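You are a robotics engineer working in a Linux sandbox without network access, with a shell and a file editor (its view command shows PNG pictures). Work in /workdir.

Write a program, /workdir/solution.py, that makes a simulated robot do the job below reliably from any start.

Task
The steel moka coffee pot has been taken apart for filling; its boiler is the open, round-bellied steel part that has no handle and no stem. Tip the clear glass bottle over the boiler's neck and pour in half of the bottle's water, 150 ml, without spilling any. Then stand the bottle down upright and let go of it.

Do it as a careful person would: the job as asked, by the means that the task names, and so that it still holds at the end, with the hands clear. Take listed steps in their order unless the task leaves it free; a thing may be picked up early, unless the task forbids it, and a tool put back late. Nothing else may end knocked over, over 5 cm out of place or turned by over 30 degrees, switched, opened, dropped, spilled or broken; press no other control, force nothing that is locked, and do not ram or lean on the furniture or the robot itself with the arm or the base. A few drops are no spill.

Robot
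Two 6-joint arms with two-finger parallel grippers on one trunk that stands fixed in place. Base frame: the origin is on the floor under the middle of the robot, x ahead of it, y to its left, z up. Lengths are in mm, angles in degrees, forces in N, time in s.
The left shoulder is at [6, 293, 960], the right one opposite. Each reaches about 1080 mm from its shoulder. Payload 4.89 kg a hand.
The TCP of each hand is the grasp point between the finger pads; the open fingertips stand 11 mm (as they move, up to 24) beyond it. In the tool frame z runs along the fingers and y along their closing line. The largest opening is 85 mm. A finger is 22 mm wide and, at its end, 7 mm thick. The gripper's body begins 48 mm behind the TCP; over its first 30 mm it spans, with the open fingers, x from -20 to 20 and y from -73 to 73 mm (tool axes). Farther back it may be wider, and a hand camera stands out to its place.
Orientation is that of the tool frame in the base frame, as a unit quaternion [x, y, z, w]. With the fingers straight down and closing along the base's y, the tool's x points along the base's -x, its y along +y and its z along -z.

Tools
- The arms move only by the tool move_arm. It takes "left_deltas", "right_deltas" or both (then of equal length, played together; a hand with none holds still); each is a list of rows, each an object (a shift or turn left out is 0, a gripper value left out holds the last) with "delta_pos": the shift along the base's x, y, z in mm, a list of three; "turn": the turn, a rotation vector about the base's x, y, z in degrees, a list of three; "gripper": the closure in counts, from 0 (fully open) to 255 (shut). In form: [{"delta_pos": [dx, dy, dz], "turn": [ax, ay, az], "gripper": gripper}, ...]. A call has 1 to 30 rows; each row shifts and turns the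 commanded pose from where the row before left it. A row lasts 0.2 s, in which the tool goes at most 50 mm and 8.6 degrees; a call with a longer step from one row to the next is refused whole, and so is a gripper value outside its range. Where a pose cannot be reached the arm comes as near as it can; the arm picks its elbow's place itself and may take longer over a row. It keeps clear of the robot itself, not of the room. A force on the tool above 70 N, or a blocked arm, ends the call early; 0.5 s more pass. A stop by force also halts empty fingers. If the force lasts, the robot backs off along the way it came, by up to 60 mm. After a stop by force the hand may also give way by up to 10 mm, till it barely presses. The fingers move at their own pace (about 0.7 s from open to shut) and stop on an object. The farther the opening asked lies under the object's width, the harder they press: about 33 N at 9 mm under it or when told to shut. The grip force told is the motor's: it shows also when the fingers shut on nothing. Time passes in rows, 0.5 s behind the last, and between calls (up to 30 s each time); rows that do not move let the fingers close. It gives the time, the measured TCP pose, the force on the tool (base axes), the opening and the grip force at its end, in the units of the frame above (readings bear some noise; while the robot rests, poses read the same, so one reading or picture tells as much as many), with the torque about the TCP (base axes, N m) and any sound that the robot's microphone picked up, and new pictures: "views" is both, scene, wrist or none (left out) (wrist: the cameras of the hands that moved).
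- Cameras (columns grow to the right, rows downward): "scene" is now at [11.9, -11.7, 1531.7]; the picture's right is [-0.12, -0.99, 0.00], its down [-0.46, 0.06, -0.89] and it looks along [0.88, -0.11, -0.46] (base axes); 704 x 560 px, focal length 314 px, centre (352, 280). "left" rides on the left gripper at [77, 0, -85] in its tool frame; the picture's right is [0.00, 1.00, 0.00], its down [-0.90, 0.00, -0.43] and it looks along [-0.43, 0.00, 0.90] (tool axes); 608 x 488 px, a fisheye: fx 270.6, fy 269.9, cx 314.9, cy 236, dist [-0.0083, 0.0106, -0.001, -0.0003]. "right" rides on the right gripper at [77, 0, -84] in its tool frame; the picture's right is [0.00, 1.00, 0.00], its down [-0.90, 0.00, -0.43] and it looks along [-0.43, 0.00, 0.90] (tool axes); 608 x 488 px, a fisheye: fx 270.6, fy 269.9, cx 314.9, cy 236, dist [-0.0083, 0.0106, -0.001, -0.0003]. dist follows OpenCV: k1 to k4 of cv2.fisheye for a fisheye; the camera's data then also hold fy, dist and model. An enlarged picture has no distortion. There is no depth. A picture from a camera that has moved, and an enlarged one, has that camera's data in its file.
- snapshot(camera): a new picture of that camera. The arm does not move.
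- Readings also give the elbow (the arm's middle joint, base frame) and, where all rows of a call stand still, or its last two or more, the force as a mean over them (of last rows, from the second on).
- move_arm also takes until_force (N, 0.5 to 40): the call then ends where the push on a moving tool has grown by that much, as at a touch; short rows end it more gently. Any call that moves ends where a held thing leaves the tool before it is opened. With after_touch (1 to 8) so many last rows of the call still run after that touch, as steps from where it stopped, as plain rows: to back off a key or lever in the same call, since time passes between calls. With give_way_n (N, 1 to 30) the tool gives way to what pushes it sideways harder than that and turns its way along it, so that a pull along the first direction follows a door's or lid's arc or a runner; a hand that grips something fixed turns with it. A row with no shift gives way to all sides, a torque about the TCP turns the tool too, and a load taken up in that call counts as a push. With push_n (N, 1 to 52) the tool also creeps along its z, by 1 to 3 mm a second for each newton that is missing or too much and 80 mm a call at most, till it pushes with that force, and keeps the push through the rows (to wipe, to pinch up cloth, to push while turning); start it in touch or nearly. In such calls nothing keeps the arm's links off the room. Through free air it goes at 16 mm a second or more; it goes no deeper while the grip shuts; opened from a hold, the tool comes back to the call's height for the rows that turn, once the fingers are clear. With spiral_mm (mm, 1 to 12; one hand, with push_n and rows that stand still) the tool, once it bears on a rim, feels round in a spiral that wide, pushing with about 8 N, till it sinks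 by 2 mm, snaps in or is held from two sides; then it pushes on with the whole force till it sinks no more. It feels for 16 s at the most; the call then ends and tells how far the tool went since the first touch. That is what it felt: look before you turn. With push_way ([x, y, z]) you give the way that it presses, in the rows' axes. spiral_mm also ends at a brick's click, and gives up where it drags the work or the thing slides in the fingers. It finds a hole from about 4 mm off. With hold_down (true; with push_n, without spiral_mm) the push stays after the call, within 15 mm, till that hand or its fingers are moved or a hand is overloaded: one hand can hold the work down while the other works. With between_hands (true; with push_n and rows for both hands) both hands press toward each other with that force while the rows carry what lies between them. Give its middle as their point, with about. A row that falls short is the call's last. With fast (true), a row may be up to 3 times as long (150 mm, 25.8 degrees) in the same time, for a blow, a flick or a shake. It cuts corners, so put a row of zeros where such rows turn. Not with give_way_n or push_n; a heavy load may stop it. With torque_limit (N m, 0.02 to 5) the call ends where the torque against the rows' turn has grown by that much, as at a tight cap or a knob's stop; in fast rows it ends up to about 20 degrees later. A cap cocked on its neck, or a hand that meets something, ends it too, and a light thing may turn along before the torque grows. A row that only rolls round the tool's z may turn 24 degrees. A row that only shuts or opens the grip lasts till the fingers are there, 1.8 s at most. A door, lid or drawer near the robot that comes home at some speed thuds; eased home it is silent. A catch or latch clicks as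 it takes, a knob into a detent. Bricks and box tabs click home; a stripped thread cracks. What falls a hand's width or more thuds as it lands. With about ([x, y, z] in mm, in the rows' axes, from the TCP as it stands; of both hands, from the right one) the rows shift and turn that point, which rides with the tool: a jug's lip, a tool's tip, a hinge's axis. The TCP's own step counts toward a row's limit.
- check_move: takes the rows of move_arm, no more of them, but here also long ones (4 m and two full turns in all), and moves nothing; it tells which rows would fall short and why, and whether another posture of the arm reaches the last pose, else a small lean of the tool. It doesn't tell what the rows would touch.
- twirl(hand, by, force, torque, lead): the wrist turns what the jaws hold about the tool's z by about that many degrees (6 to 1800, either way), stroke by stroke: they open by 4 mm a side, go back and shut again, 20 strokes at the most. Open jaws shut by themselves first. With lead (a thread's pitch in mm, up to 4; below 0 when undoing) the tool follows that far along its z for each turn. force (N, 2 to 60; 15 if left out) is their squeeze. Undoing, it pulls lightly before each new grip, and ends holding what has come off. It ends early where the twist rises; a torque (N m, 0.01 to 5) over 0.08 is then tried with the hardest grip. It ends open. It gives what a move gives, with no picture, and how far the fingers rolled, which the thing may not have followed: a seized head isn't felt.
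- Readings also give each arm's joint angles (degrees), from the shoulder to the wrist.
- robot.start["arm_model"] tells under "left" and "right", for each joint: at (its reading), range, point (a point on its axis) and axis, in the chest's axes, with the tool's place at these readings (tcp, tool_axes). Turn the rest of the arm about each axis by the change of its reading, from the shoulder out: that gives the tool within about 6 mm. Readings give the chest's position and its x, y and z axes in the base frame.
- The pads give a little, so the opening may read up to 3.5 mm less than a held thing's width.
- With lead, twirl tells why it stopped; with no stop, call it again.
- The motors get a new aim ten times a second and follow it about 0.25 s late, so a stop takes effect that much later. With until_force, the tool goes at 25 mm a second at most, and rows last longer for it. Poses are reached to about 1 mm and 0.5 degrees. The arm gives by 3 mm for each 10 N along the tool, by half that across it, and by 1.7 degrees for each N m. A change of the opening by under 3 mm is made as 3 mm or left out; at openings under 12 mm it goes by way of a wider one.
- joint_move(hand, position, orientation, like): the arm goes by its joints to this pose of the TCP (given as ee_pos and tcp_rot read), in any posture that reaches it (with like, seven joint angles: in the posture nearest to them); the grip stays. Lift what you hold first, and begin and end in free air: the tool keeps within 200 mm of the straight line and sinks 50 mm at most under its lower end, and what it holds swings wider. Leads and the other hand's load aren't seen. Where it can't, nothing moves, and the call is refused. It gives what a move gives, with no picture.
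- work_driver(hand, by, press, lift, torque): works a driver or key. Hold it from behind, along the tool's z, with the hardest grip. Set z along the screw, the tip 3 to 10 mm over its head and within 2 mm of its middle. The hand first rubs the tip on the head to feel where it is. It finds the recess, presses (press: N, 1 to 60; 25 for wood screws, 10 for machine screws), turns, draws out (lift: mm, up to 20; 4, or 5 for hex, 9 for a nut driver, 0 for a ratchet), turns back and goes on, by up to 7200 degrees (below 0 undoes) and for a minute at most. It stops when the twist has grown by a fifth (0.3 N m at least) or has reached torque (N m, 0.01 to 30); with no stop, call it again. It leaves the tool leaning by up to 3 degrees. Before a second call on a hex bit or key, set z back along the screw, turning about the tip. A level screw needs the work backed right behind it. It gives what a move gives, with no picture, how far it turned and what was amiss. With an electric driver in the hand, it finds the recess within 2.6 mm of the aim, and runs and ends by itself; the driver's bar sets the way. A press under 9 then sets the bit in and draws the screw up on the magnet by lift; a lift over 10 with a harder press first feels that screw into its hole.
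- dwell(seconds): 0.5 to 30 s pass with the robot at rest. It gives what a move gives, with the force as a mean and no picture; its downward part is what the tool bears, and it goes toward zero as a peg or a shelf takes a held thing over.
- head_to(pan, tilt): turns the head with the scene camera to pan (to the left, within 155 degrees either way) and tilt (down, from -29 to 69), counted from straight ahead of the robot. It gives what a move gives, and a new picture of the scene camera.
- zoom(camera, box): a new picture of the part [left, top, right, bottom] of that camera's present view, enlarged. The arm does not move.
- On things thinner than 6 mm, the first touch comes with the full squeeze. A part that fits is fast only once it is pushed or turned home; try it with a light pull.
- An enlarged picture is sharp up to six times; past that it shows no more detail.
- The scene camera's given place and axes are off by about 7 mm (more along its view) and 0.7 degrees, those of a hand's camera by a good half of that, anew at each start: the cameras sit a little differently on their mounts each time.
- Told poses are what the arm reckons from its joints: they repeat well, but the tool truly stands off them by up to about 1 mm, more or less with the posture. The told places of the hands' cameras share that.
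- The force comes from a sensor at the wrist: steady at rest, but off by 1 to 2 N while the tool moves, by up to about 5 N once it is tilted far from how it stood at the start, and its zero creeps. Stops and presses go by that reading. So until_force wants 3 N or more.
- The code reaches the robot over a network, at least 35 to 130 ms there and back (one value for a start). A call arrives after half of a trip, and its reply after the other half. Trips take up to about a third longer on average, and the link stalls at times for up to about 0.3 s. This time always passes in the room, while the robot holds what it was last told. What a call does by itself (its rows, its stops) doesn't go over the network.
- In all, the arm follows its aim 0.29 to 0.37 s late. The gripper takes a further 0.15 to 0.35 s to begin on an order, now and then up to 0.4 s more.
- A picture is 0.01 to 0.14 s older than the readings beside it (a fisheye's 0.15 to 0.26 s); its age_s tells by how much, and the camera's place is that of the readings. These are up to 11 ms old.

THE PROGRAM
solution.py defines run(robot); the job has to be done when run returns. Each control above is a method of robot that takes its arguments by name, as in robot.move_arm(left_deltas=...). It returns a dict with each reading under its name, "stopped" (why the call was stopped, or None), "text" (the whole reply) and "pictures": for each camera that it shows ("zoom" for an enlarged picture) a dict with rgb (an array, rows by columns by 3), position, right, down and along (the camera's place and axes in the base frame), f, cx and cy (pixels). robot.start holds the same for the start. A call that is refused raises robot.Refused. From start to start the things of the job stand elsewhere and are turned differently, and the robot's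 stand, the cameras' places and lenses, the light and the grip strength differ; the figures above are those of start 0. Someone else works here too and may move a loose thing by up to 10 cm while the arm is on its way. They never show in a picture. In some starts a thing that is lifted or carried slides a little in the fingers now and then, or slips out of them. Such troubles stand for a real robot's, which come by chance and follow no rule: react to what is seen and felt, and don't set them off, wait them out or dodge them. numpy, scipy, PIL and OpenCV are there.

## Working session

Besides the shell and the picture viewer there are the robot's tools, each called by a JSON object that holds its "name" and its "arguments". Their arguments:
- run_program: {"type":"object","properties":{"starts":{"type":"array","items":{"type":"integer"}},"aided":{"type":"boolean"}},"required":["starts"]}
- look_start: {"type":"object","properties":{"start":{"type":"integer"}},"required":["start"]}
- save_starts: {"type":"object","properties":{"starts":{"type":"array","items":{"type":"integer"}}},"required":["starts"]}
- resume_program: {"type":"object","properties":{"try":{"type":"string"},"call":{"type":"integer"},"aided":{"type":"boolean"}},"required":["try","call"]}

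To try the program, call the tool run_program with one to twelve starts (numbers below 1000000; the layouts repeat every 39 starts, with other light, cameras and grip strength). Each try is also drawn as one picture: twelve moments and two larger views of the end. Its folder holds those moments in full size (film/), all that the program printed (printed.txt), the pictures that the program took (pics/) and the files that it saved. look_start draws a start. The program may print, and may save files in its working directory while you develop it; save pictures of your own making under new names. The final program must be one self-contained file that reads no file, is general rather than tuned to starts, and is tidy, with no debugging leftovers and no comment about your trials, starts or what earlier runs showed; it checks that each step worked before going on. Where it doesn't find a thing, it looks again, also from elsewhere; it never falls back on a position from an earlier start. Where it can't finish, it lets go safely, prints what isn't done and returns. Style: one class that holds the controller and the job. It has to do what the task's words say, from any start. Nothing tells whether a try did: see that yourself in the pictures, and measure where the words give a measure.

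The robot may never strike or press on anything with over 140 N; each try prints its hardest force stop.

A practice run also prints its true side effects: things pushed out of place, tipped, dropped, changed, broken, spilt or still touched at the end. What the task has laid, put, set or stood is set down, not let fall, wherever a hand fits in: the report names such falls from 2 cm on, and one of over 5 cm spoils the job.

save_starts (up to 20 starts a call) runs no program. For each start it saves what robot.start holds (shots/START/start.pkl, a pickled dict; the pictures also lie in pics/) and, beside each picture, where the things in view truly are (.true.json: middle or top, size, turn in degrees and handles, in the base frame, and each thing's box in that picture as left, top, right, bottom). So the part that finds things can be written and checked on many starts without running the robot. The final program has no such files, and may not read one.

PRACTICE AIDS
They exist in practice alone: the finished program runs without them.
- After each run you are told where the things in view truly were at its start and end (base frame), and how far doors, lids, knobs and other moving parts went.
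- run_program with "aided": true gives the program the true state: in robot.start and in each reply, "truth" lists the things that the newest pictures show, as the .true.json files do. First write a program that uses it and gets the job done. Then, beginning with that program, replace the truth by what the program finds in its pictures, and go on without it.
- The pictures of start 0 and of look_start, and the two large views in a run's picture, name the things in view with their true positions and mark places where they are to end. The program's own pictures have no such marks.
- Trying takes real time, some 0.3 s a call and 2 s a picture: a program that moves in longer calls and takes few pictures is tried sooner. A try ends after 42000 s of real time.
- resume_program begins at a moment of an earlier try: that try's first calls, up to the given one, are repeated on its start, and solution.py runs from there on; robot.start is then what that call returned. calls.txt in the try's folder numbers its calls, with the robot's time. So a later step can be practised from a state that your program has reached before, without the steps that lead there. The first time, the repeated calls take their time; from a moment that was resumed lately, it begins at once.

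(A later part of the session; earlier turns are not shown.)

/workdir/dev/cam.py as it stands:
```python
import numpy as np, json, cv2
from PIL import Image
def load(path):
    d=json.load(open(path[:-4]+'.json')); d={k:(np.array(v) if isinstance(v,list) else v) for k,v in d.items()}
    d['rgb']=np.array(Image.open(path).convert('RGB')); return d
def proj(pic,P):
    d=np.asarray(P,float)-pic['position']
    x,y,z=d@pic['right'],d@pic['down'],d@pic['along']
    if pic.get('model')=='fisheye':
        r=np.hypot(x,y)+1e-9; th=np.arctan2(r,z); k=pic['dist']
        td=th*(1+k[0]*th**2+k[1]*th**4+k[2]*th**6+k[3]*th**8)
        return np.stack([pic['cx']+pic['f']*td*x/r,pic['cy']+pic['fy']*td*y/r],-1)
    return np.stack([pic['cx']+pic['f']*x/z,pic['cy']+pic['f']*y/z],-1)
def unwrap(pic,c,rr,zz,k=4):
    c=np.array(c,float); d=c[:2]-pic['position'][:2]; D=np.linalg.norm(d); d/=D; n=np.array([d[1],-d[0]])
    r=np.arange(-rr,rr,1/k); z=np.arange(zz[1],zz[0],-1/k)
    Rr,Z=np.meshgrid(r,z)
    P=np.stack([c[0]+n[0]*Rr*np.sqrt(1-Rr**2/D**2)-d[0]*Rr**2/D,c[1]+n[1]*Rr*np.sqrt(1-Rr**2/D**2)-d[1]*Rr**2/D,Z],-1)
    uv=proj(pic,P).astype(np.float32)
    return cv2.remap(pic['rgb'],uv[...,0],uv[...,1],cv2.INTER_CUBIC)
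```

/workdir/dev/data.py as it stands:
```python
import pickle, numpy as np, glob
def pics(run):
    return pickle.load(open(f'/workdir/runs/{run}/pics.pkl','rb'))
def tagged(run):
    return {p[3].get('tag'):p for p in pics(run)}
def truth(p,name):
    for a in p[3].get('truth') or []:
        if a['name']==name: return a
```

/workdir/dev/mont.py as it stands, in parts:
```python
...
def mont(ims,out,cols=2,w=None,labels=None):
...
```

View /tmp/v/a.png

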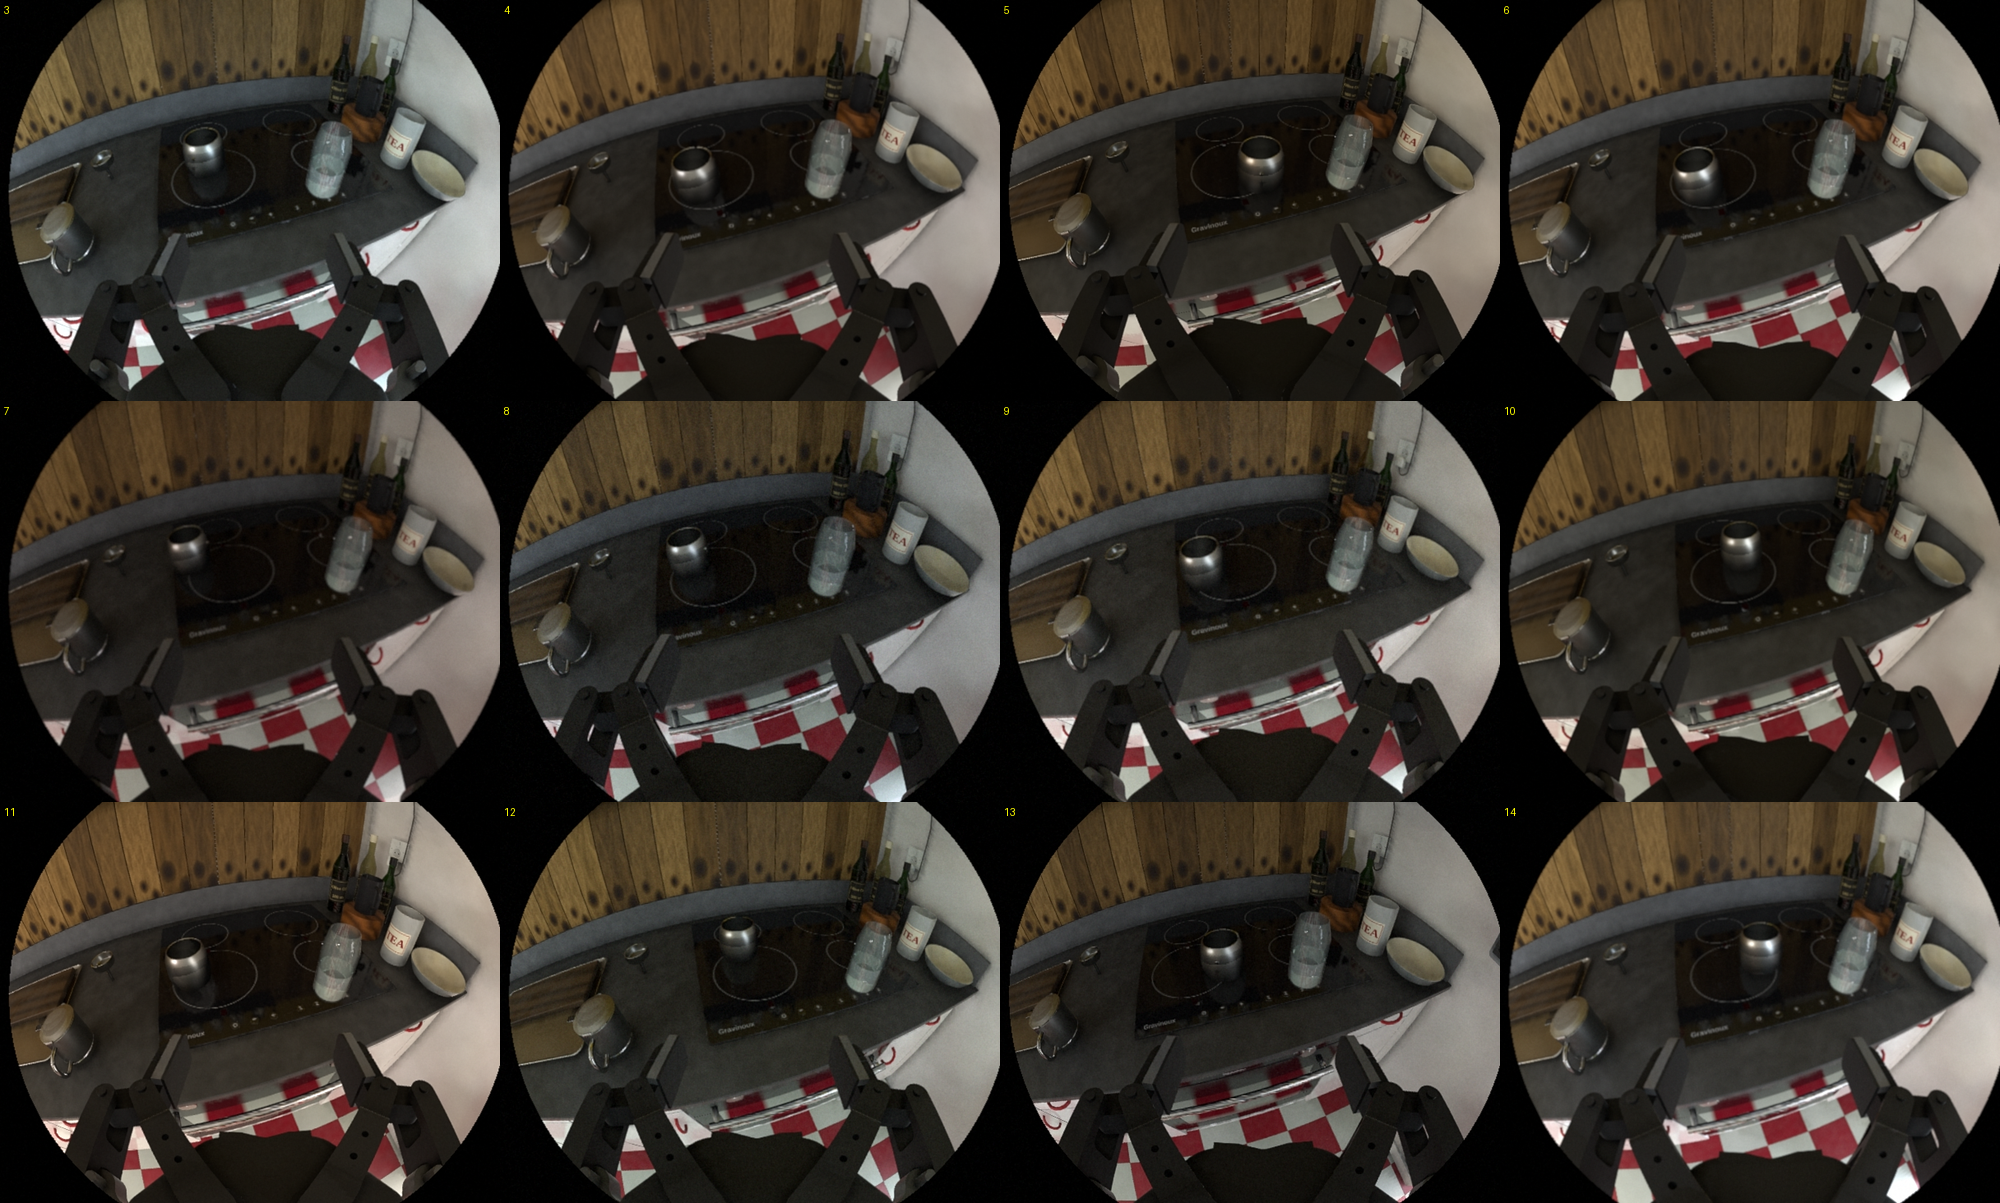

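View /tmp/v/b.png

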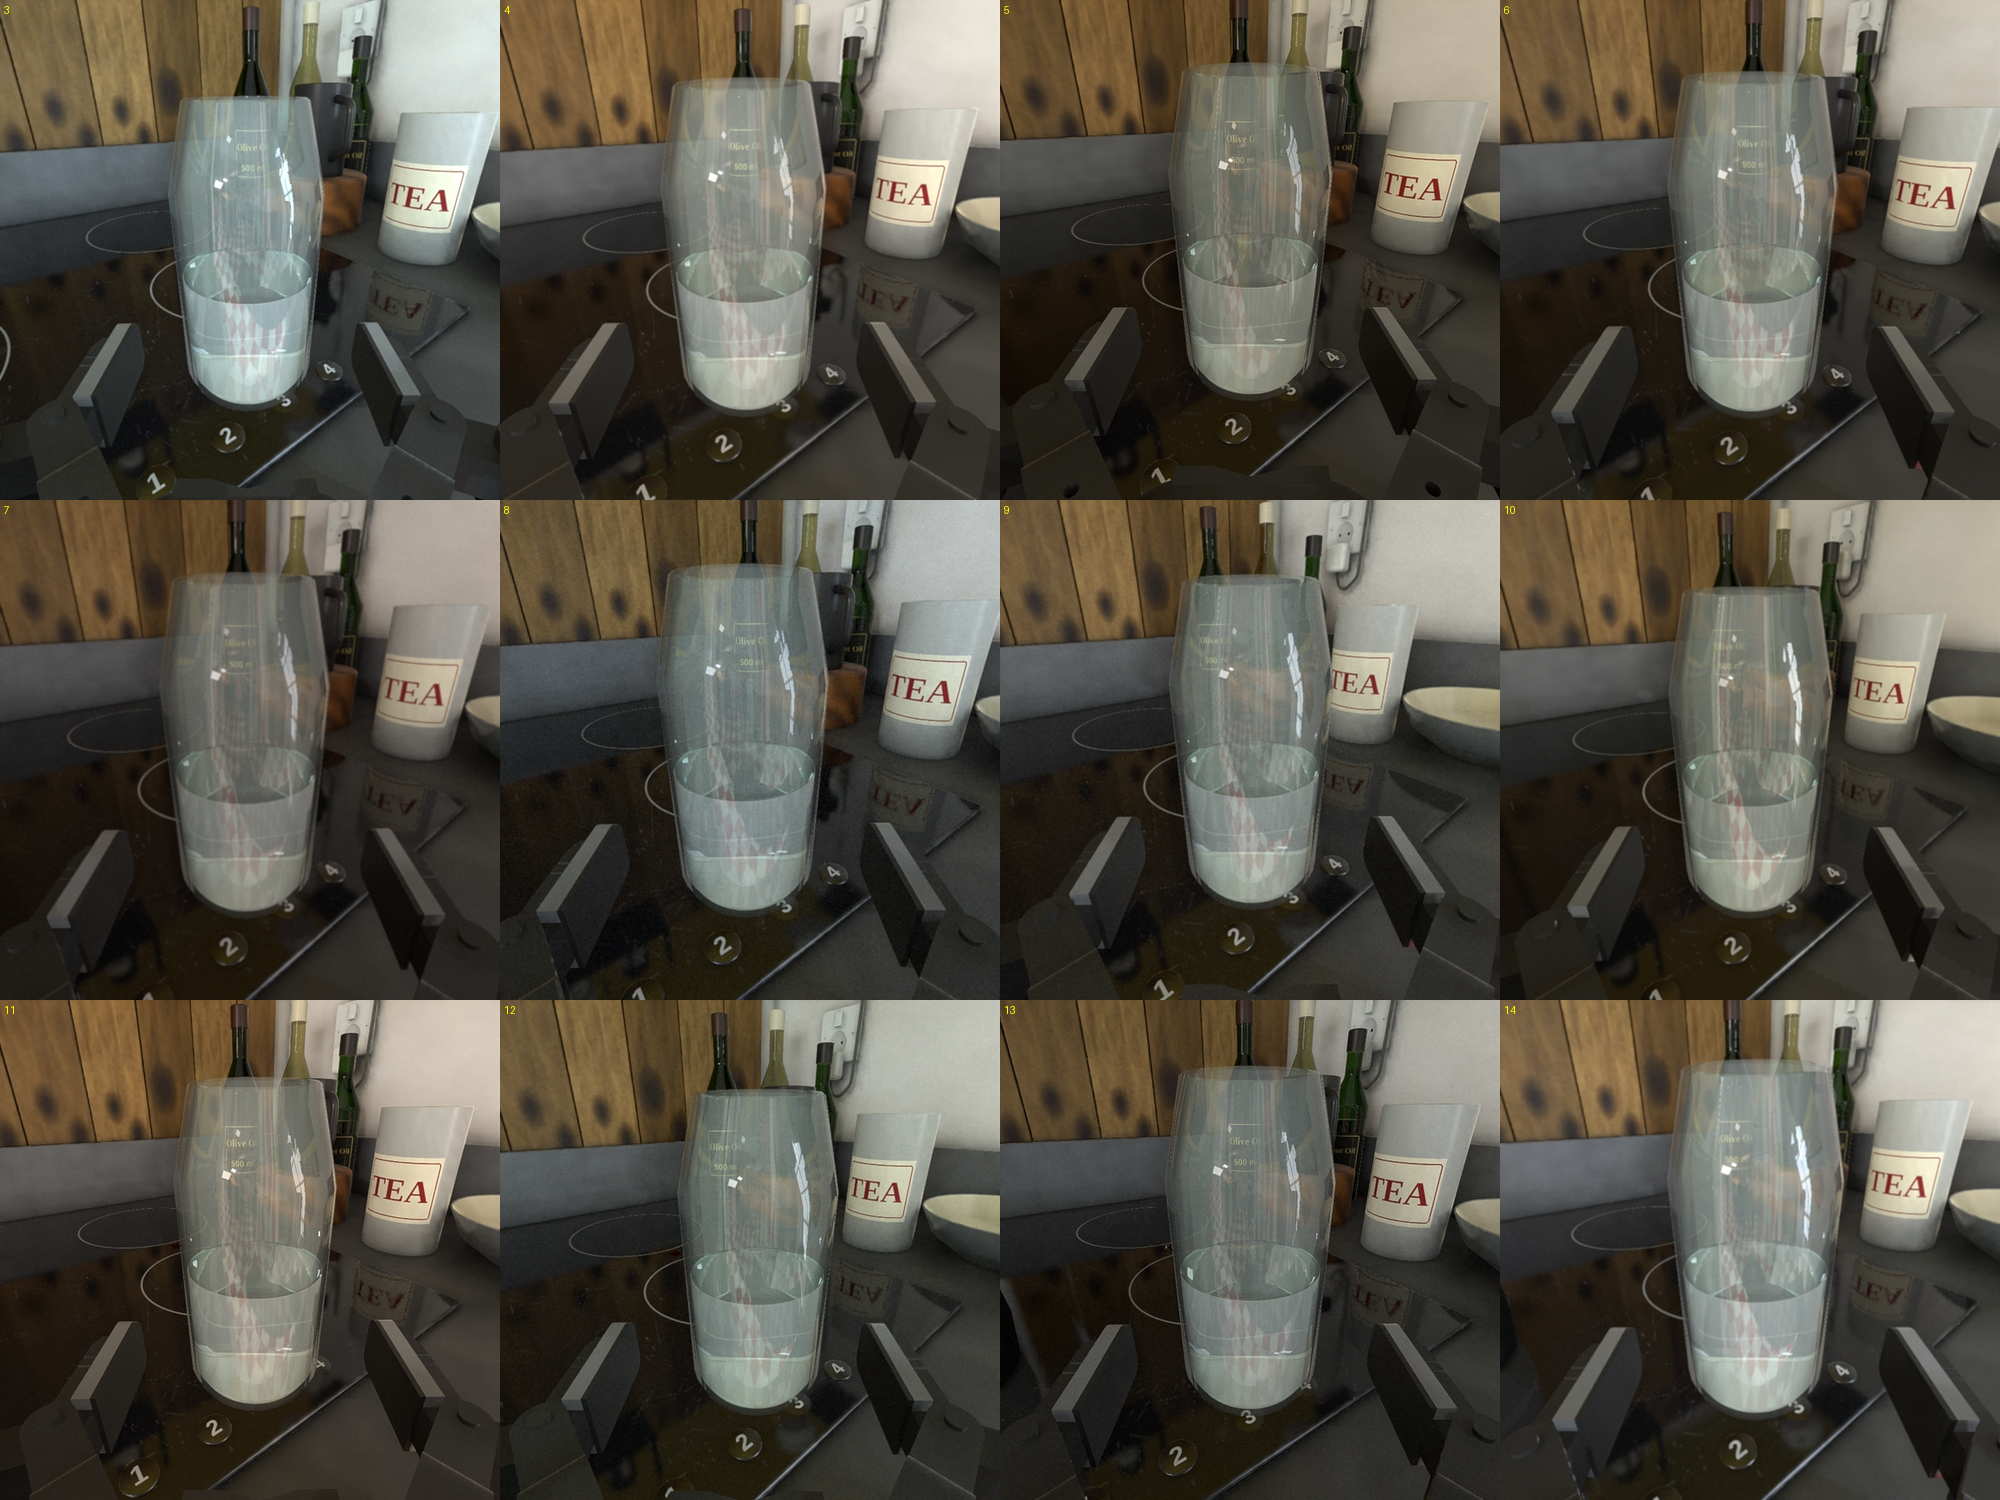

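```bash
cd /workdir/dev && cat > vis.py <<'EOF'
import numpy as np, cv2
from scipy.spatial.transform import Rotation as R
def project(pic,P):
    d=np.asarray(P,float)-pic['position']
    x,y,z=d@pic['right'],d@pic['down'],d@pic['along']
    if pic.get('model')=='fisheye':
        r=np.hypot(x,y)+1e-9; th=np.arctan2(r,z); k=pic['dist']; t2=th*th
        s=th*(1+t2*(k[0]+t2*(k[1]+t2*(k[2]+t2*k[3]))))/r
        return np.stack([pic['cx']+pic['f']*s*x,pic['cy']+pic['fy']*s*y],-1)
    z=np.maximum(z,1e-3)
    return np.stack([pic['cx']+pic['f']*x/z,pic['cy']+pic['f']*y/z],-1)
def arr(pic):
    q=dict(pic)
    for k in('position','right','down','along'): q[k]=np.array(pic[k],float)
    return q
def intool(pic,rd,h='left'):
    p=np.array(rd[h+'_ee_pos']); r=R.from_quat(rd[h+'_tcp_rot']); q=arr(pic)
    q['position']=r.inv().apply(q['position']-p)
    for k in('right','down','along'): q[k]=r.inv().apply(q[k])
    return q
def draw(img,uv,col=(255,0,0),k=1):
    for u,v in np.asarray(uv).reshape(-1,2):
        if np.isfinite(u) and abs(u)<5000 and abs(v)<5000: cv2.circle(img,(int(round(((u+.5)*k-.5)*16)),int(round(((v+.5)*k-.5)*16))),12,col,-1,cv2.LINE_AA,4)
def big(pic,k=2): return cv2.resize(pic['rgb'],None,fx=k,fy=k,interpolation=cv2.INTER_CUBIC)
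EOF
python -c "
from data import *; from vis import *; from mont import mont
np.set_printoptions(precision=3,suppress=True,linewidth=160)
for k in range(3,15):
    T=tagged('007_start%d'%k); p=T['near75_z']; q=intool(p[2],p[3]); f=T['near75'][2]
    print(k,q['position'],q['along'],q['right'],round(q['f'],1),round(q['cx'],1),round(q['cy'],1),'|',round(f['f'],1),round(f['cx'],1),round(f['cy'],1),f['rgb'].shape)
print(T['near75_z'][2].keys()); print(truth(T['near75'],'soda flask'))
T=tagged('007_start5')
mont([big(T['near75_z'][2])[100:1000,0:1216],big(T['end_z'][2])[100:1000,0:1216]],'/tmp/v/a.png',1)
"
```

```text
3 [ 76.075  -0.298 -83.412] [-0.43  -0.001  0.903] [-0.001  1.     0.001] 390.0 303.6 319.0 | 270.6 314.9 236.0 (488, 608, 3)
4 [ 76.1    -0.192 -84.963] [-0.429  0.     0.903] [0. 1. 0.] 390.0 303.6 319.0 | 270.6 314.9 236.0 (488, 608, 3)
5 [ 76.063  -0.52  -84.706] [-0.429  0.001  0.903] [-0.001  1.    -0.001] 390.0 303.6 319.0 | 270.6 314.9 236.0 (488, 608, 3)
6 [ 76.262  -0.184 -84.494] [-0.43  -0.     0.903] [-0.  1.  0.] 390.0 303.6 319.0 | 270.6 314.9 236.0 (488, 608, 3)
7 [ 76.181  -0.237 -84.394] [-0.431 -0.002  0.903] [0.002 1.    0.003] 390.0 303.6 319.0 | 270.6 314.9 236.0 (488, 608, 3)
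8 [ 76.193   0.251 -84.505] [-0.429  0.001  0.903] [ 0.001  1.    -0.001] 390.0 303.6 319.0 | 270.6 314.9 236.0 (488, 608, 3)
9 [ 76.259   0.031 -84.413] [-0.431  0.002  0.902] [-0.     1.    -0.002] 390.0 303.6 319.0 | 270.6 314.9 236.0 (488, 608, 3)
10 [ 76.137  -0.095 -84.094] [-0.43   0.001  0.903] [ 0.001  1.    -0.   ] 390.0 303.6 319.0 | 270.6 314.9 236.0 (488, 608, 3)
11 [ 76.438  -0.415 -84.326] [-0.431 -0.     0.902] [-0.  1.  0.] 390.0 303.6 319.0 | 270.6 314.9 236.0 (488, 608, 3)
12 [ 76.4    -0.59  -84.148] [-0.429  0.001  0.903] [ 0.     1.    -0.001] 390.0 303.6 319.0 | 270.6 314.9 236.0 (488, 608, 3)
13 [ 76.4    -0.424 -84.23 ] [-0.428  0.     0.904] [-0.001  1.    -0.001] 390.0 303.6 319.0 | 270.6 314.9 236.0 (488, 608, 3)
14 [ 76.274   0.613 -84.468] [-0.43  -0.004  0.903] [-0.002  1.     0.003] 390.0 303.6 319.0 | 270.6 314.9 236.0 (488, 608, 3)
dict_keys(['position', 'right', 'down', 'along', 'f', 'cx', 'cy', 'age_s', 'rgb'])
{'name': 'soda flask', 'centre': [780.0, -200.0, 977.0], 'size': [80.0, 76.0, 162.0], 'yaw': 180.0, 'tilt': 0, 'foot_top_z': [896.0, 1058.0]}
```

View /tmp/v/a.png

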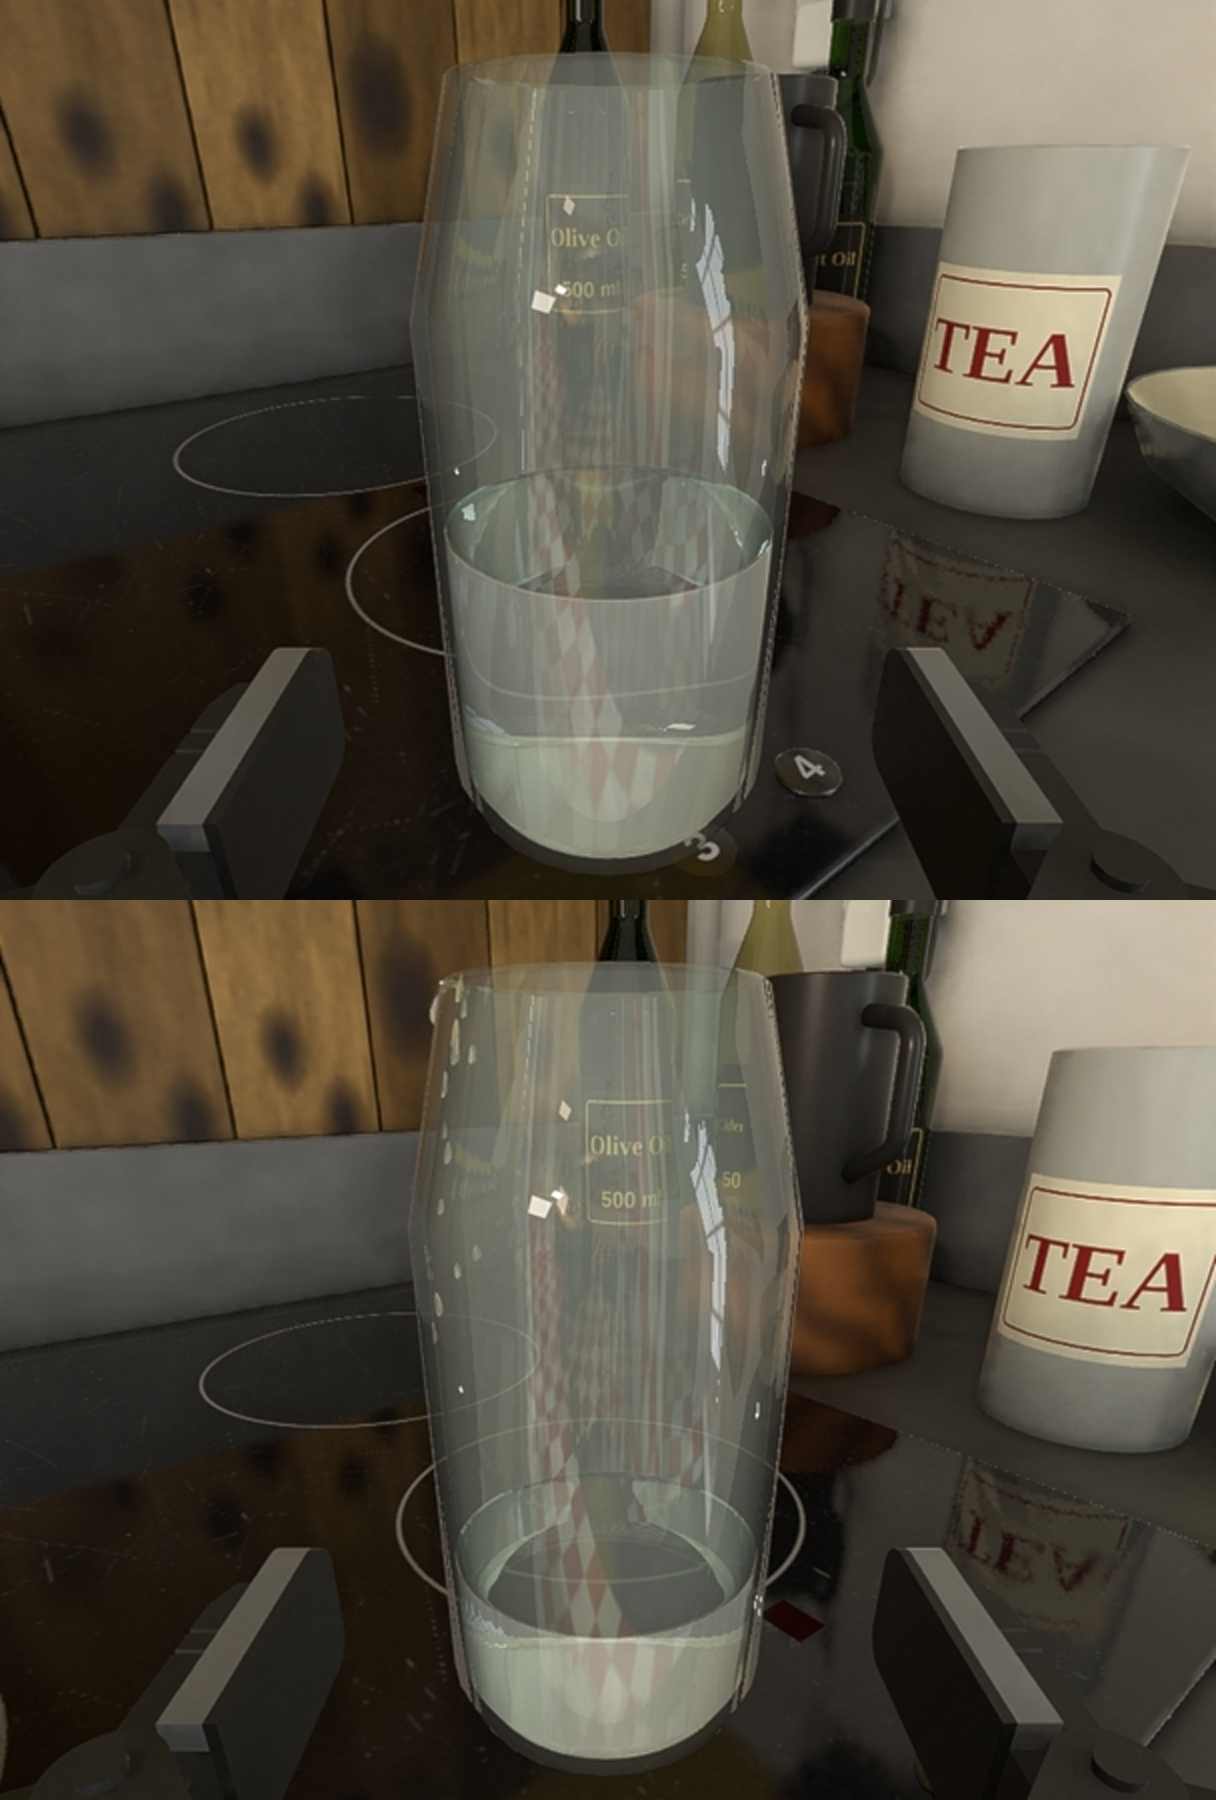

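```bash
cd /workdir/dev && cat >> vis.py <<'EOF'
import itertools
def slopes(pic,blur):
    img=cv2.GaussianBlur(np.log(pic['rgb'].astype(np.float32)+25),(0,0),blur)
    k=blur*2.5/8
    return cv2.Sobel(img,-1,1,0,scale=k),cv2.Sobel(img,-1,0,1,scale=k)
def sample(img,uv):
    uv=uv.astype(np.float32); sh=uv.shape[:-1]; uv=uv.reshape(-1,sh[-1],2)
    out=np.concatenate([cv2.remap(img,uv[i:i+30000],None,cv2.INTER_LINEAR,borderMode=cv2.BORDER_CONSTANT) for i in range(0,len(uv),30000)])
    return out.reshape(sh+img.shape[2:])
def steps(pic,field,P,T):
    """step in log brightness (per colour) across curve towards its left hand side in the picture, and along it"""
    uv=project(pic,P); t=project(pic,P+0.5*T)-uv; t/=np.linalg.norm(t,axis=-1,keepdims=True)+1e-9
    gx,gy=sample(field[0],uv),sample(field[1],uv)
    return gx*t[...,1:]-gy*t[...,:1], gx*t[...,:1]+gy*t[...,1:]
def climb(score,x,step,rounds,reach=1):
    x=np.array(x,float); step=np.array(step,float)*np.ones(len(x))
    grid=np.array(list(itertools.product(*[range(-reach,reach+1) if s else [0] for s in step])))
    for _ in range(rounds):
        for _ in range(6):
            X=x+grid*step; s=score(X); i=np.argmax(s); x=X[i]
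            if np.abs(grid[i]).max()<reach: break
        step=step/2
    return x,s[i]
EOF
cat > t1.py <<'EOF'
from data import *; from vis import *; from mont import mont
np.set_printoptions(precision=2,suppress=True,linewidth=160)
def fingers(yi=42.5,w=7,z0=-26.5,z1=11,x=11):
    P=[];T=[]
    for s in (-1,1):
        ya,yb=sorted((s*yi,s*(yi+w)))
        c=np.array([[x,ya,z0],[x,yb,z0],[x,yb,z1],[x,ya,z1]],float)
        for a,b in zip(c,np.roll(c,-1,0)):
            n=12 if a[2]!=b[2] else 6
            for t in np.linspace(.2 if n==6 else .08,.8 if n==6 else .92,n): P.append(a+t*(b-a)); T.append((b-a)/np.linalg.norm(b-a))
    return np.array(P),np.array(T)
def calib(q,**g):
    P,T=fingers(**g); x=np.zeros(3)
    for blur,st,reach,rounds in((3,1.2,7,1),(1.5,.6,2,1),(.8,.3,1,4)):
        F=slopes(q,blur)
        def sc(X):
            a,b=steps(q,F,P-X[:,None],T)
            return np.tanh(a.mean(-1)/.4).mean(-1)
        x,s=climb(sc,x,st,rounds,reach)
    return x,s
if __name__=='__main__':
  ims=[]
  for k in range(3,15):
    Tg=tagged('007_start%d'%k); out=[]
    for t in ('fingers_z','near150_z','near75_z','end_z'):
        p=Tg[t]; q=intool(p[2],p[3]); x,s=calib(q); out+=[x,round(float(s),2)]
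        if t=='near75_z' and k<7:
            im=big(q,3); draw(im,project(q,fingers()[0]-x),k=3); ims+=[im[1050:1600,150:700],im[1050:1600,1200:1750]]
    print(k,*out)
  mont(ims,'/tmp/v/a.png',4,450)
EOF
time python t1.py
```

```text
3 [ 7.05  1.76 -5.18] 0.34 [ 7.01  1.72 -4.2 ] 0.45 [ 8.02  1.2  -5.96] 0.5 [ 7.99  1.16 -5.89] 0.48
4 [0.75 2.77 3.41] 0.34 [2.25 2.17 2.25] 0.46 [2.1  1.99 3.15] 0.49 [1.31 1.69 3.  ] 0.48
5 [-2.21 -0.94 -0.64] 0.35 [-2.14  1.16 -0.45] 0.44 [-0.79  0.26 -2.25] 0.51 [-1.12 -0.19 -2.36] 0.5
6 [0.07 0.52 6.86] 0.33 [ 1.27 -0.07  5.81] 0.45 [ 1.39 -0.49  6.  ] 0.52 [ 1.16 -0.53  6.19] 0.52
7 [2.06 0.11 6.26] 0.27 [1.91 1.91 6.79] 0.4 [3.15 1.16 5.17] 0.45 [3.   1.09 5.7 ] 0.45
8 [-1.12  0.82  7.46] 0.33 [0.22 1.8  6.3 ] 0.45 [-1.43  2.48  7.69] 0.43 [-1.43  2.48  7.76] 0.43
9 [ 0.67 -1.09  0.82] 0.34 [ 0.34 -0.94  1.39] 0.45 [ 0.56 -1.16  1.28] 0.51 [ 1.54 -2.33  0.22] 0.51
10 [ 3.3  -0.45  2.47] 0.31 [ 3.75 -0.56  3.15] 0.44 [ 5.14 -1.54  1.16] 0.53 [ 4.5  -1.57  0.9 ] 0.51
11 [ 2.14 -1.27  0.75] 0.33 [ 3.6  -1.91 -0.19] 0.46 [ 3.11 -1.8  -0.07] 0.47 [ 2.96 -2.14  0.23] 0.53
12 [3.3  1.72 0.75] 0.3 [2.89 1.8  1.5 ] 0.45 [ 4.16  1.16 -0.6 ] 0.54 [ 4.16  0.94 -0.3 ] 0.54
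13 [-0.97 -1.76  3.94] 0.33 [ 0.68 -0.94  6.26] 0.48 [ 0.   -0.68  5.62] 0.51 [-0.15 -1.2   5.92] 0.49
14 [-1.99 -2.59 10.31] 0.29 [-2.25 -2.89 10.95] 0.44 [-0.79 -3.94  9.64] 0.53 [-0.67 -3.56  9.79] 0.51
real	0m3.938s
user	0m3.573s
sys	0m0.560s
```

View /tmp/v/a.png

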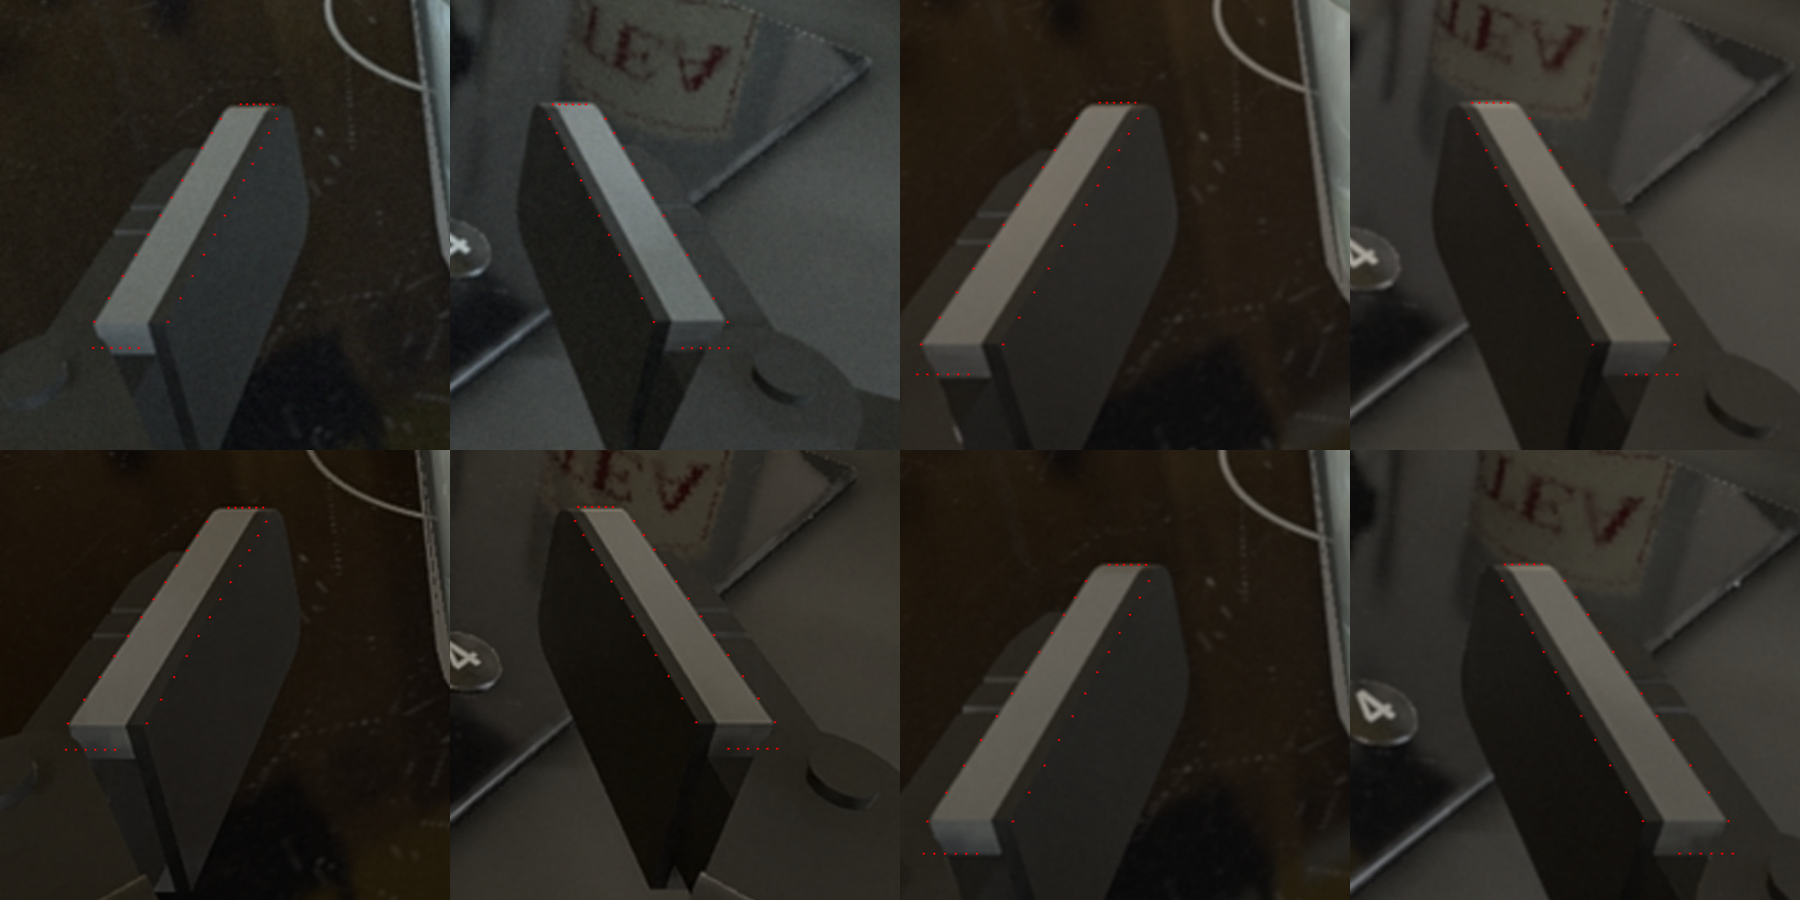

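```bash
cd /workdir/dev && cat >> vis.py <<'EOF'
UP=np.array([0,0,1.])
def frame(pic,foot,axis):
    foot=np.atleast_2d(foot); axis=np.broadcast_to(axis,foot.shape)
    v=pic['position']-foot; h=(v*axis).sum(-1,keepdims=True); e=v-h*axis; rho=np.linalg.norm(e,axis=-1,keepdims=True); e=e/rho
    return foot[:,None],e[:,None],np.cross(axis,e)[:,None],axis[:,None],rho,h
def ring(pic,foot,axis,z,r,deg):
    """deg: 0 is the point nearest to the camera, 90 the right end; runs left to right along the near side"""
    o,e,s,a,_,_=frame(pic,foot,axis); t=np.radians(deg)[:,None]; z=np.reshape(z,(-1,1,1)); r=np.reshape(r,(-1,1,1))
    return o+z*a+r*(np.cos(t)*e+np.sin(t)*s), np.cos(t)*s-np.sin(t)*e
def flank(pic,foot,axis,profile,z,side):
    o,e,s,a,rho,h=frame(pic,foot,axis); r=np.interp(z,*profile); k=np.interp(z+.5,*profile)-np.interp(z-.5,*profile)
    c=np.clip((r-k*(z-h))/rho,-1,1)[...,None]; rad=c*e+side*np.sqrt(1-c*c)*s
    return o+z[:,None]*a+r[:,None]*rad, side*(a+k[:,None]*rad)
BOTTLE=([0,118,162],[40,40,30])
def moved(pic,rd,x,h='left'):
    q=arr(pic); r=R.from_quat(rd[h+'_tcp_rot']); q['position']=q['position']+r.apply(x[:3])
    if len(x)>3:
        w=R.from_rotvec(r.apply(np.radians(x[3:6])))
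        for k in('right','down','along'): q[k]=w.apply(q[k])
    return q
EOF
cat > t2.py <<'EOF'
from data import *; from vis import *; from mont import mont
from t1 import calib,fingers
np.set_printoptions(precision=2,suppress=True,linewidth=160)
G=dict(yi=44,w=5.5,z0=-23.5,z1=10.5)
def bottle(q,foot,axis=UP):
    z=np.linspace(12,158,26)
    return [flank(q,foot,axis,BOTTLE,z,-1),flank(q,foot,axis,BOTTLE,z,1),ring(q,foot,axis,162,30,np.linspace(-70,70,12)),ring(q,foot,axis,0,40,np.linspace(-50,50,10)),ring(q,foot,axis,4,37.5,np.linspace(-50,50,10))]
if __name__=='__main__':
  ims=[]
  for k in range(3,15):
    Tg=tagged('007_start%d'%k); out=[]
    for t in ('near150_z','near75_z','end_z'):
        p=Tg[t]; q=intool(p[2],p[3]); x,s=calib(q,**G); out+=[x,round(float(s),2)]
        if t=='near75_z' and k<6:
            im=big(q,2); draw(im,project(q,fingers(**G)[0]-x),k=2)
            q=moved(p[2],p[3],x); b=np.array(truth(p,'soda flask')['centre'])-[0,0,81]
            for P,T in bottle(q,b): draw(im,project(q,P),k=2)
            ims+=[im[100:1050,280:930]]
    print(k,*out)
  mont(ims,'/tmp/v/a.png',3)
EOF
time python t2.py
```

```text
3 [ 8.14  0.9  -5.96] 0.64 [ 7.84  1.27 -6.  ] 0.7 [ 7.72  1.27 -5.89] 0.68
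4 [2.1  2.29 2.14] 0.66 [1.95 2.06 3.08] 0.68 [1.24 1.72 2.81] 0.68
5 [-1.09  0.34 -2.06] 0.71 [-0.97  0.34 -1.91] 0.72 [-1.31 -0.07 -1.99] 0.71
6 [1.09 0.   6.  ] 0.65 [ 1.27 -0.45  5.92] 0.66 [ 0.97 -0.45  6.3 ] 0.66
7 [3.04 1.05 5.51] 0.62 [2.96 1.16 5.32] 0.59 [2.81 1.12 5.89] 0.62
8 [0.04 1.87 6.52] 0.59 [-0.26  1.61  6.6 ] 0.61 [-0.38  1.65  6.6 ] 0.59
9 [ 1.43 -1.8  -0.07] 0.64 [ 1.65 -2.02 -0.26] 0.67 [ 1.39 -2.25  0.37] 0.7
10 [ 4.88 -1.39  1.42] 0.66 [ 4.91 -1.43  1.2 ] 0.63 [ 4.24 -1.46  0.94] 0.67
11 [ 3.41 -1.8  -0.34] 0.66 [ 2.92 -1.72 -0.26] 0.66 [ 2.74 -2.02  0.07] 0.7
12 [ 4.01  1.01 -0.26] 0.69 [ 3.9   1.27 -0.49] 0.71 [ 3.9   1.01 -0.07] 0.67
13 [ 0.49 -0.86  6.19] 0.65 [-0.15 -0.6   5.55] 0.67 [-0.34 -1.12  5.89] 0.67
14 [-1.24 -3.75  9.75] 0.61 [-0.9  -3.86  8.85] 0.63 [-0.86 -3.49  9.26] 0.61
real	0m3.622s
user	0m3.192s
sys	0m0.411s
```

View /tmp/v/a.png

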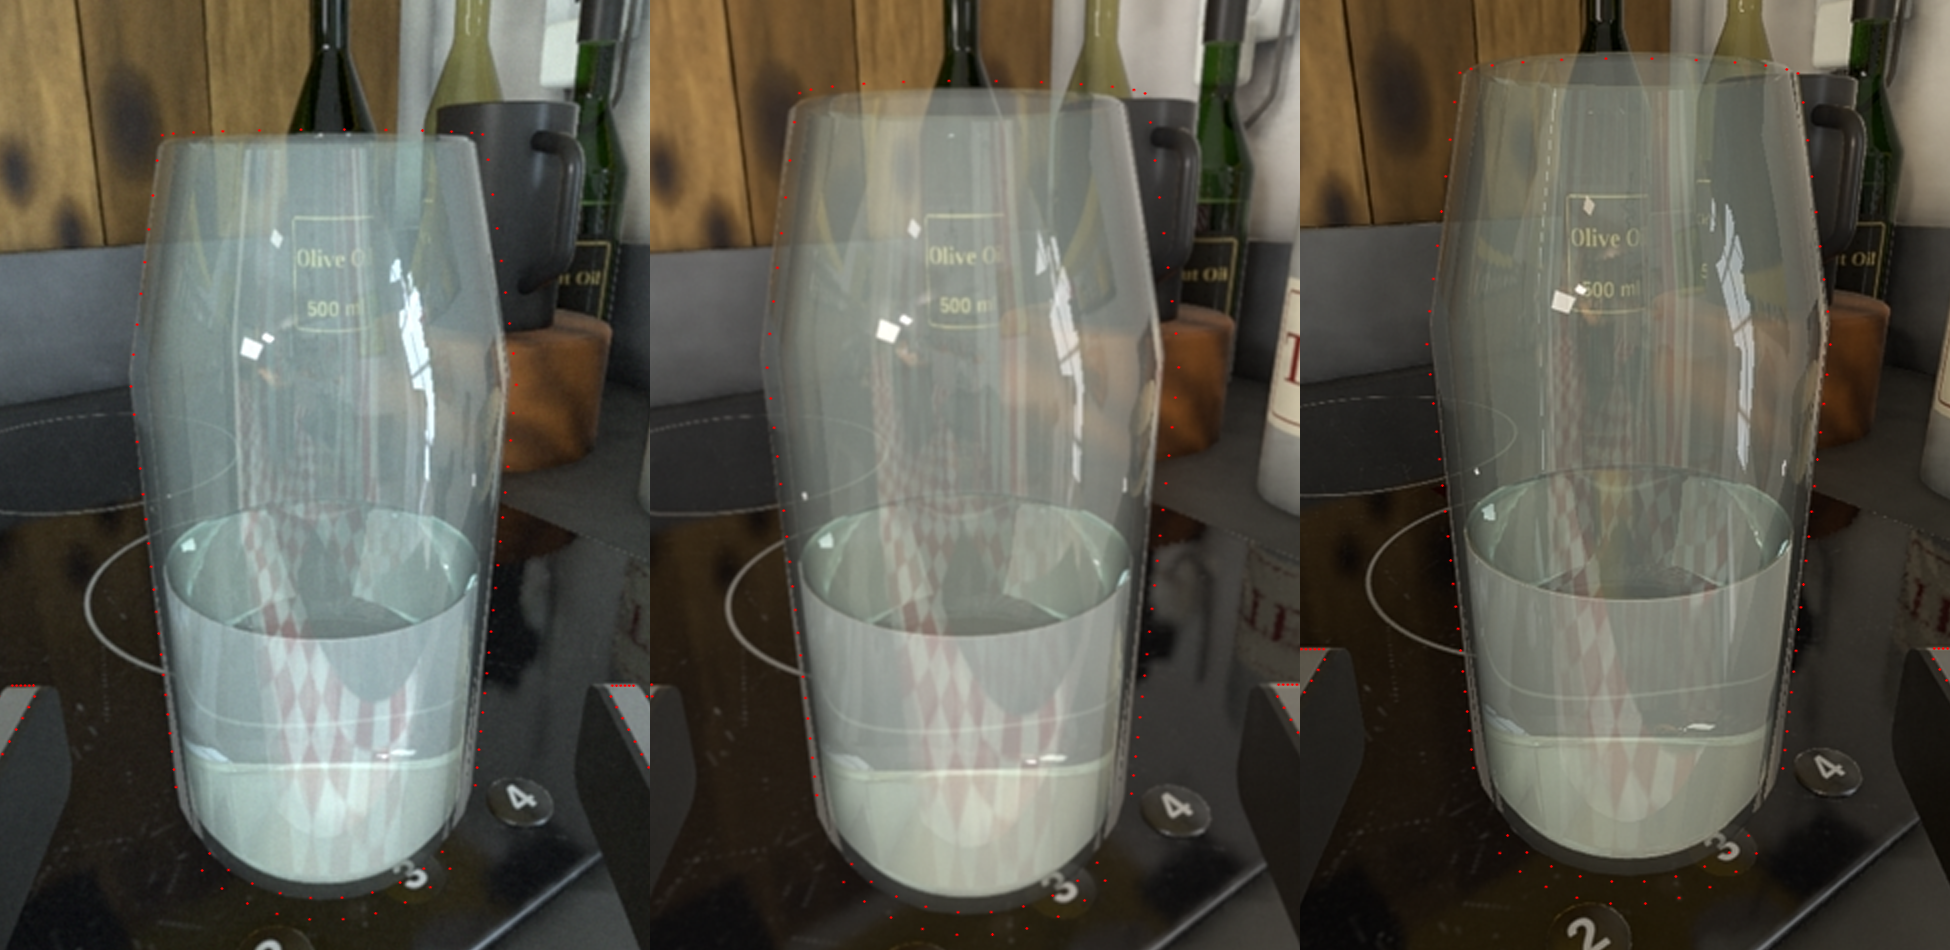

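```bash
cd /workdir/dev && cat > t3.py <<'EOF'
from data import *; from vis import *; from mont import mont
from t1 import calib,fingers
from t2 import G
import cam
np.set_printoptions(precision=2,suppress=True,linewidth=200)
# edge position in mm of flanks for each view
for k in range(3,15):
    Tg=tagged('007_start%d'%k)
    x=np.mean([calib(intool(Tg[t][2],Tg[t][3]),**G)[0] for t in('near150_z','near75_z')],0); out=[]
    for t in('near150_z','near75_z','shut_z','hob_z'):
        p=Tg[t]; q=moved(p[2],p[3],x); b=np.array(truth(p,'soda flask')['centre'])-[0,0,81]; F=slopes(q,.8)
        res=[]
        for side in(-1,1):
            rs=np.arange(35,45,.1); v=[]
            for r in rs:
                P,T=flank(q,b,UP,([0,162],[r,r]),np.linspace(85 if t=='shut_z' else 25,112,60),side)
                a,_=steps(q,F,P,T); v.append(a.mean())
            v=np.array(v); res.append(rs[np.argmax(np.abs(v))])
        out.append('%s half %.1f off %+.1f'%(t[:7],np.mean(res),(res[1]-res[0])/2))
    print(k,x,' | '.join(out))
ims=[]
for k in (3,5,14):
    Tg=tagged('007_start%d'%k)
    x=np.mean([calib(intool(Tg[t][2],Tg[t][3]),**G)[0] for t in('near150_z','near75_z')],0)
    p=Tg['near75_z']; q=moved(p[2],p[3],x); b=np.array(truth(p,'soda flask')['centre'])
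    im=cam.unwrap(q,b,50,(866,1076),6).copy()
    for z in range(0,170,10): im[int((1076-896-z)*6),:20]=255
    for r in range(-40,41,10): im[:20,int((r+50)*6)]=255; im[-20:,int((r+50)*6)]=255
    ims.append(im)
mont(ims,'/tmp/v/a.png',3)
EOF
time python t3.py
```

```text
3 [ 7.99  1.09 -5.98] near150 half 40.0 off -0.8 | near75_ half 39.6 off -0.7 | shut_z half 39.1 off -0.2 | hob_z half 38.9 off -3.9
4 [2.02 2.17 2.61] near150 half 39.9 off -1.6 | near75_ half 39.6 off -1.5 | shut_z half 38.9 off -0.9 | hob_z half 40.5 off -3.1
5 [-1.03  0.34 -1.99] near150 half 39.8 off +0.4 | near75_ half 39.4 off +0.0 | shut_z half 39.0 off +0.1 | hob_z half 40.1 off -1.9
6 [ 1.18 -0.22  5.96] near150 half 39.8 off +0.1 | near75_ half 39.6 off +0.3 | shut_z half 39.0 off +0.3 | hob_z half 40.3 off -1.9
7 [3.   1.11 5.42] near150 half 40.1 off -0.6 | near75_ half 39.7 off -0.8 | shut_z half 38.9 off -1.1 | hob_z half 35.0 off +0.0
8 [-0.11  1.74  6.56] near150 half 39.8 off +0.3 | near75_ half 39.4 off -0.1 | shut_z half 38.9 off -0.9 | hob_z half 39.4 off -4.4
9 [ 1.54 -1.91 -0.17] near150 half 39.9 off -0.3 | near75_ half 39.6 off -0.1 | shut_z half 39.0 off -0.6 | hob_z half 39.3 off -4.3
10 [ 4.89 -1.41  1.31] near150 half 40.0 off +0.1 | near75_ half 39.5 off -0.4 | shut_z half 38.9 off -0.1 | hob_z half 40.4 off -1.7
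11 [ 3.17 -1.76 -0.3 ] near150 half 39.8 off -0.4 | near75_ half 39.4 off -0.2 | shut_z half 39.2 off +0.3 | hob_z half 39.3 off -4.3
12 [ 3.96  1.14 -0.38] near150 half 39.0 off +4.0 | near75_ half 39.5 off +4.5 | shut_z half 38.9 off +3.9 | hob_z half 35.8 off -0.8
13 [ 0.17 -0.73  5.87] near150 half 39.8 off -0.7 | near75_ half 39.3 off -0.8 | shut_z half 39.0 off -0.1 | hob_z half 39.9 off -3.3
14 [-1.07 -3.81  9.3 ] near150 half 39.9 off -0.6 | near75_ half 39.6 off -0.7 | shut_z half 37.7 off -2.2 | hob_z half 40.1 off -3.1
real	0m6.358s
user	0m5.023s
sys	0m0.568s
```

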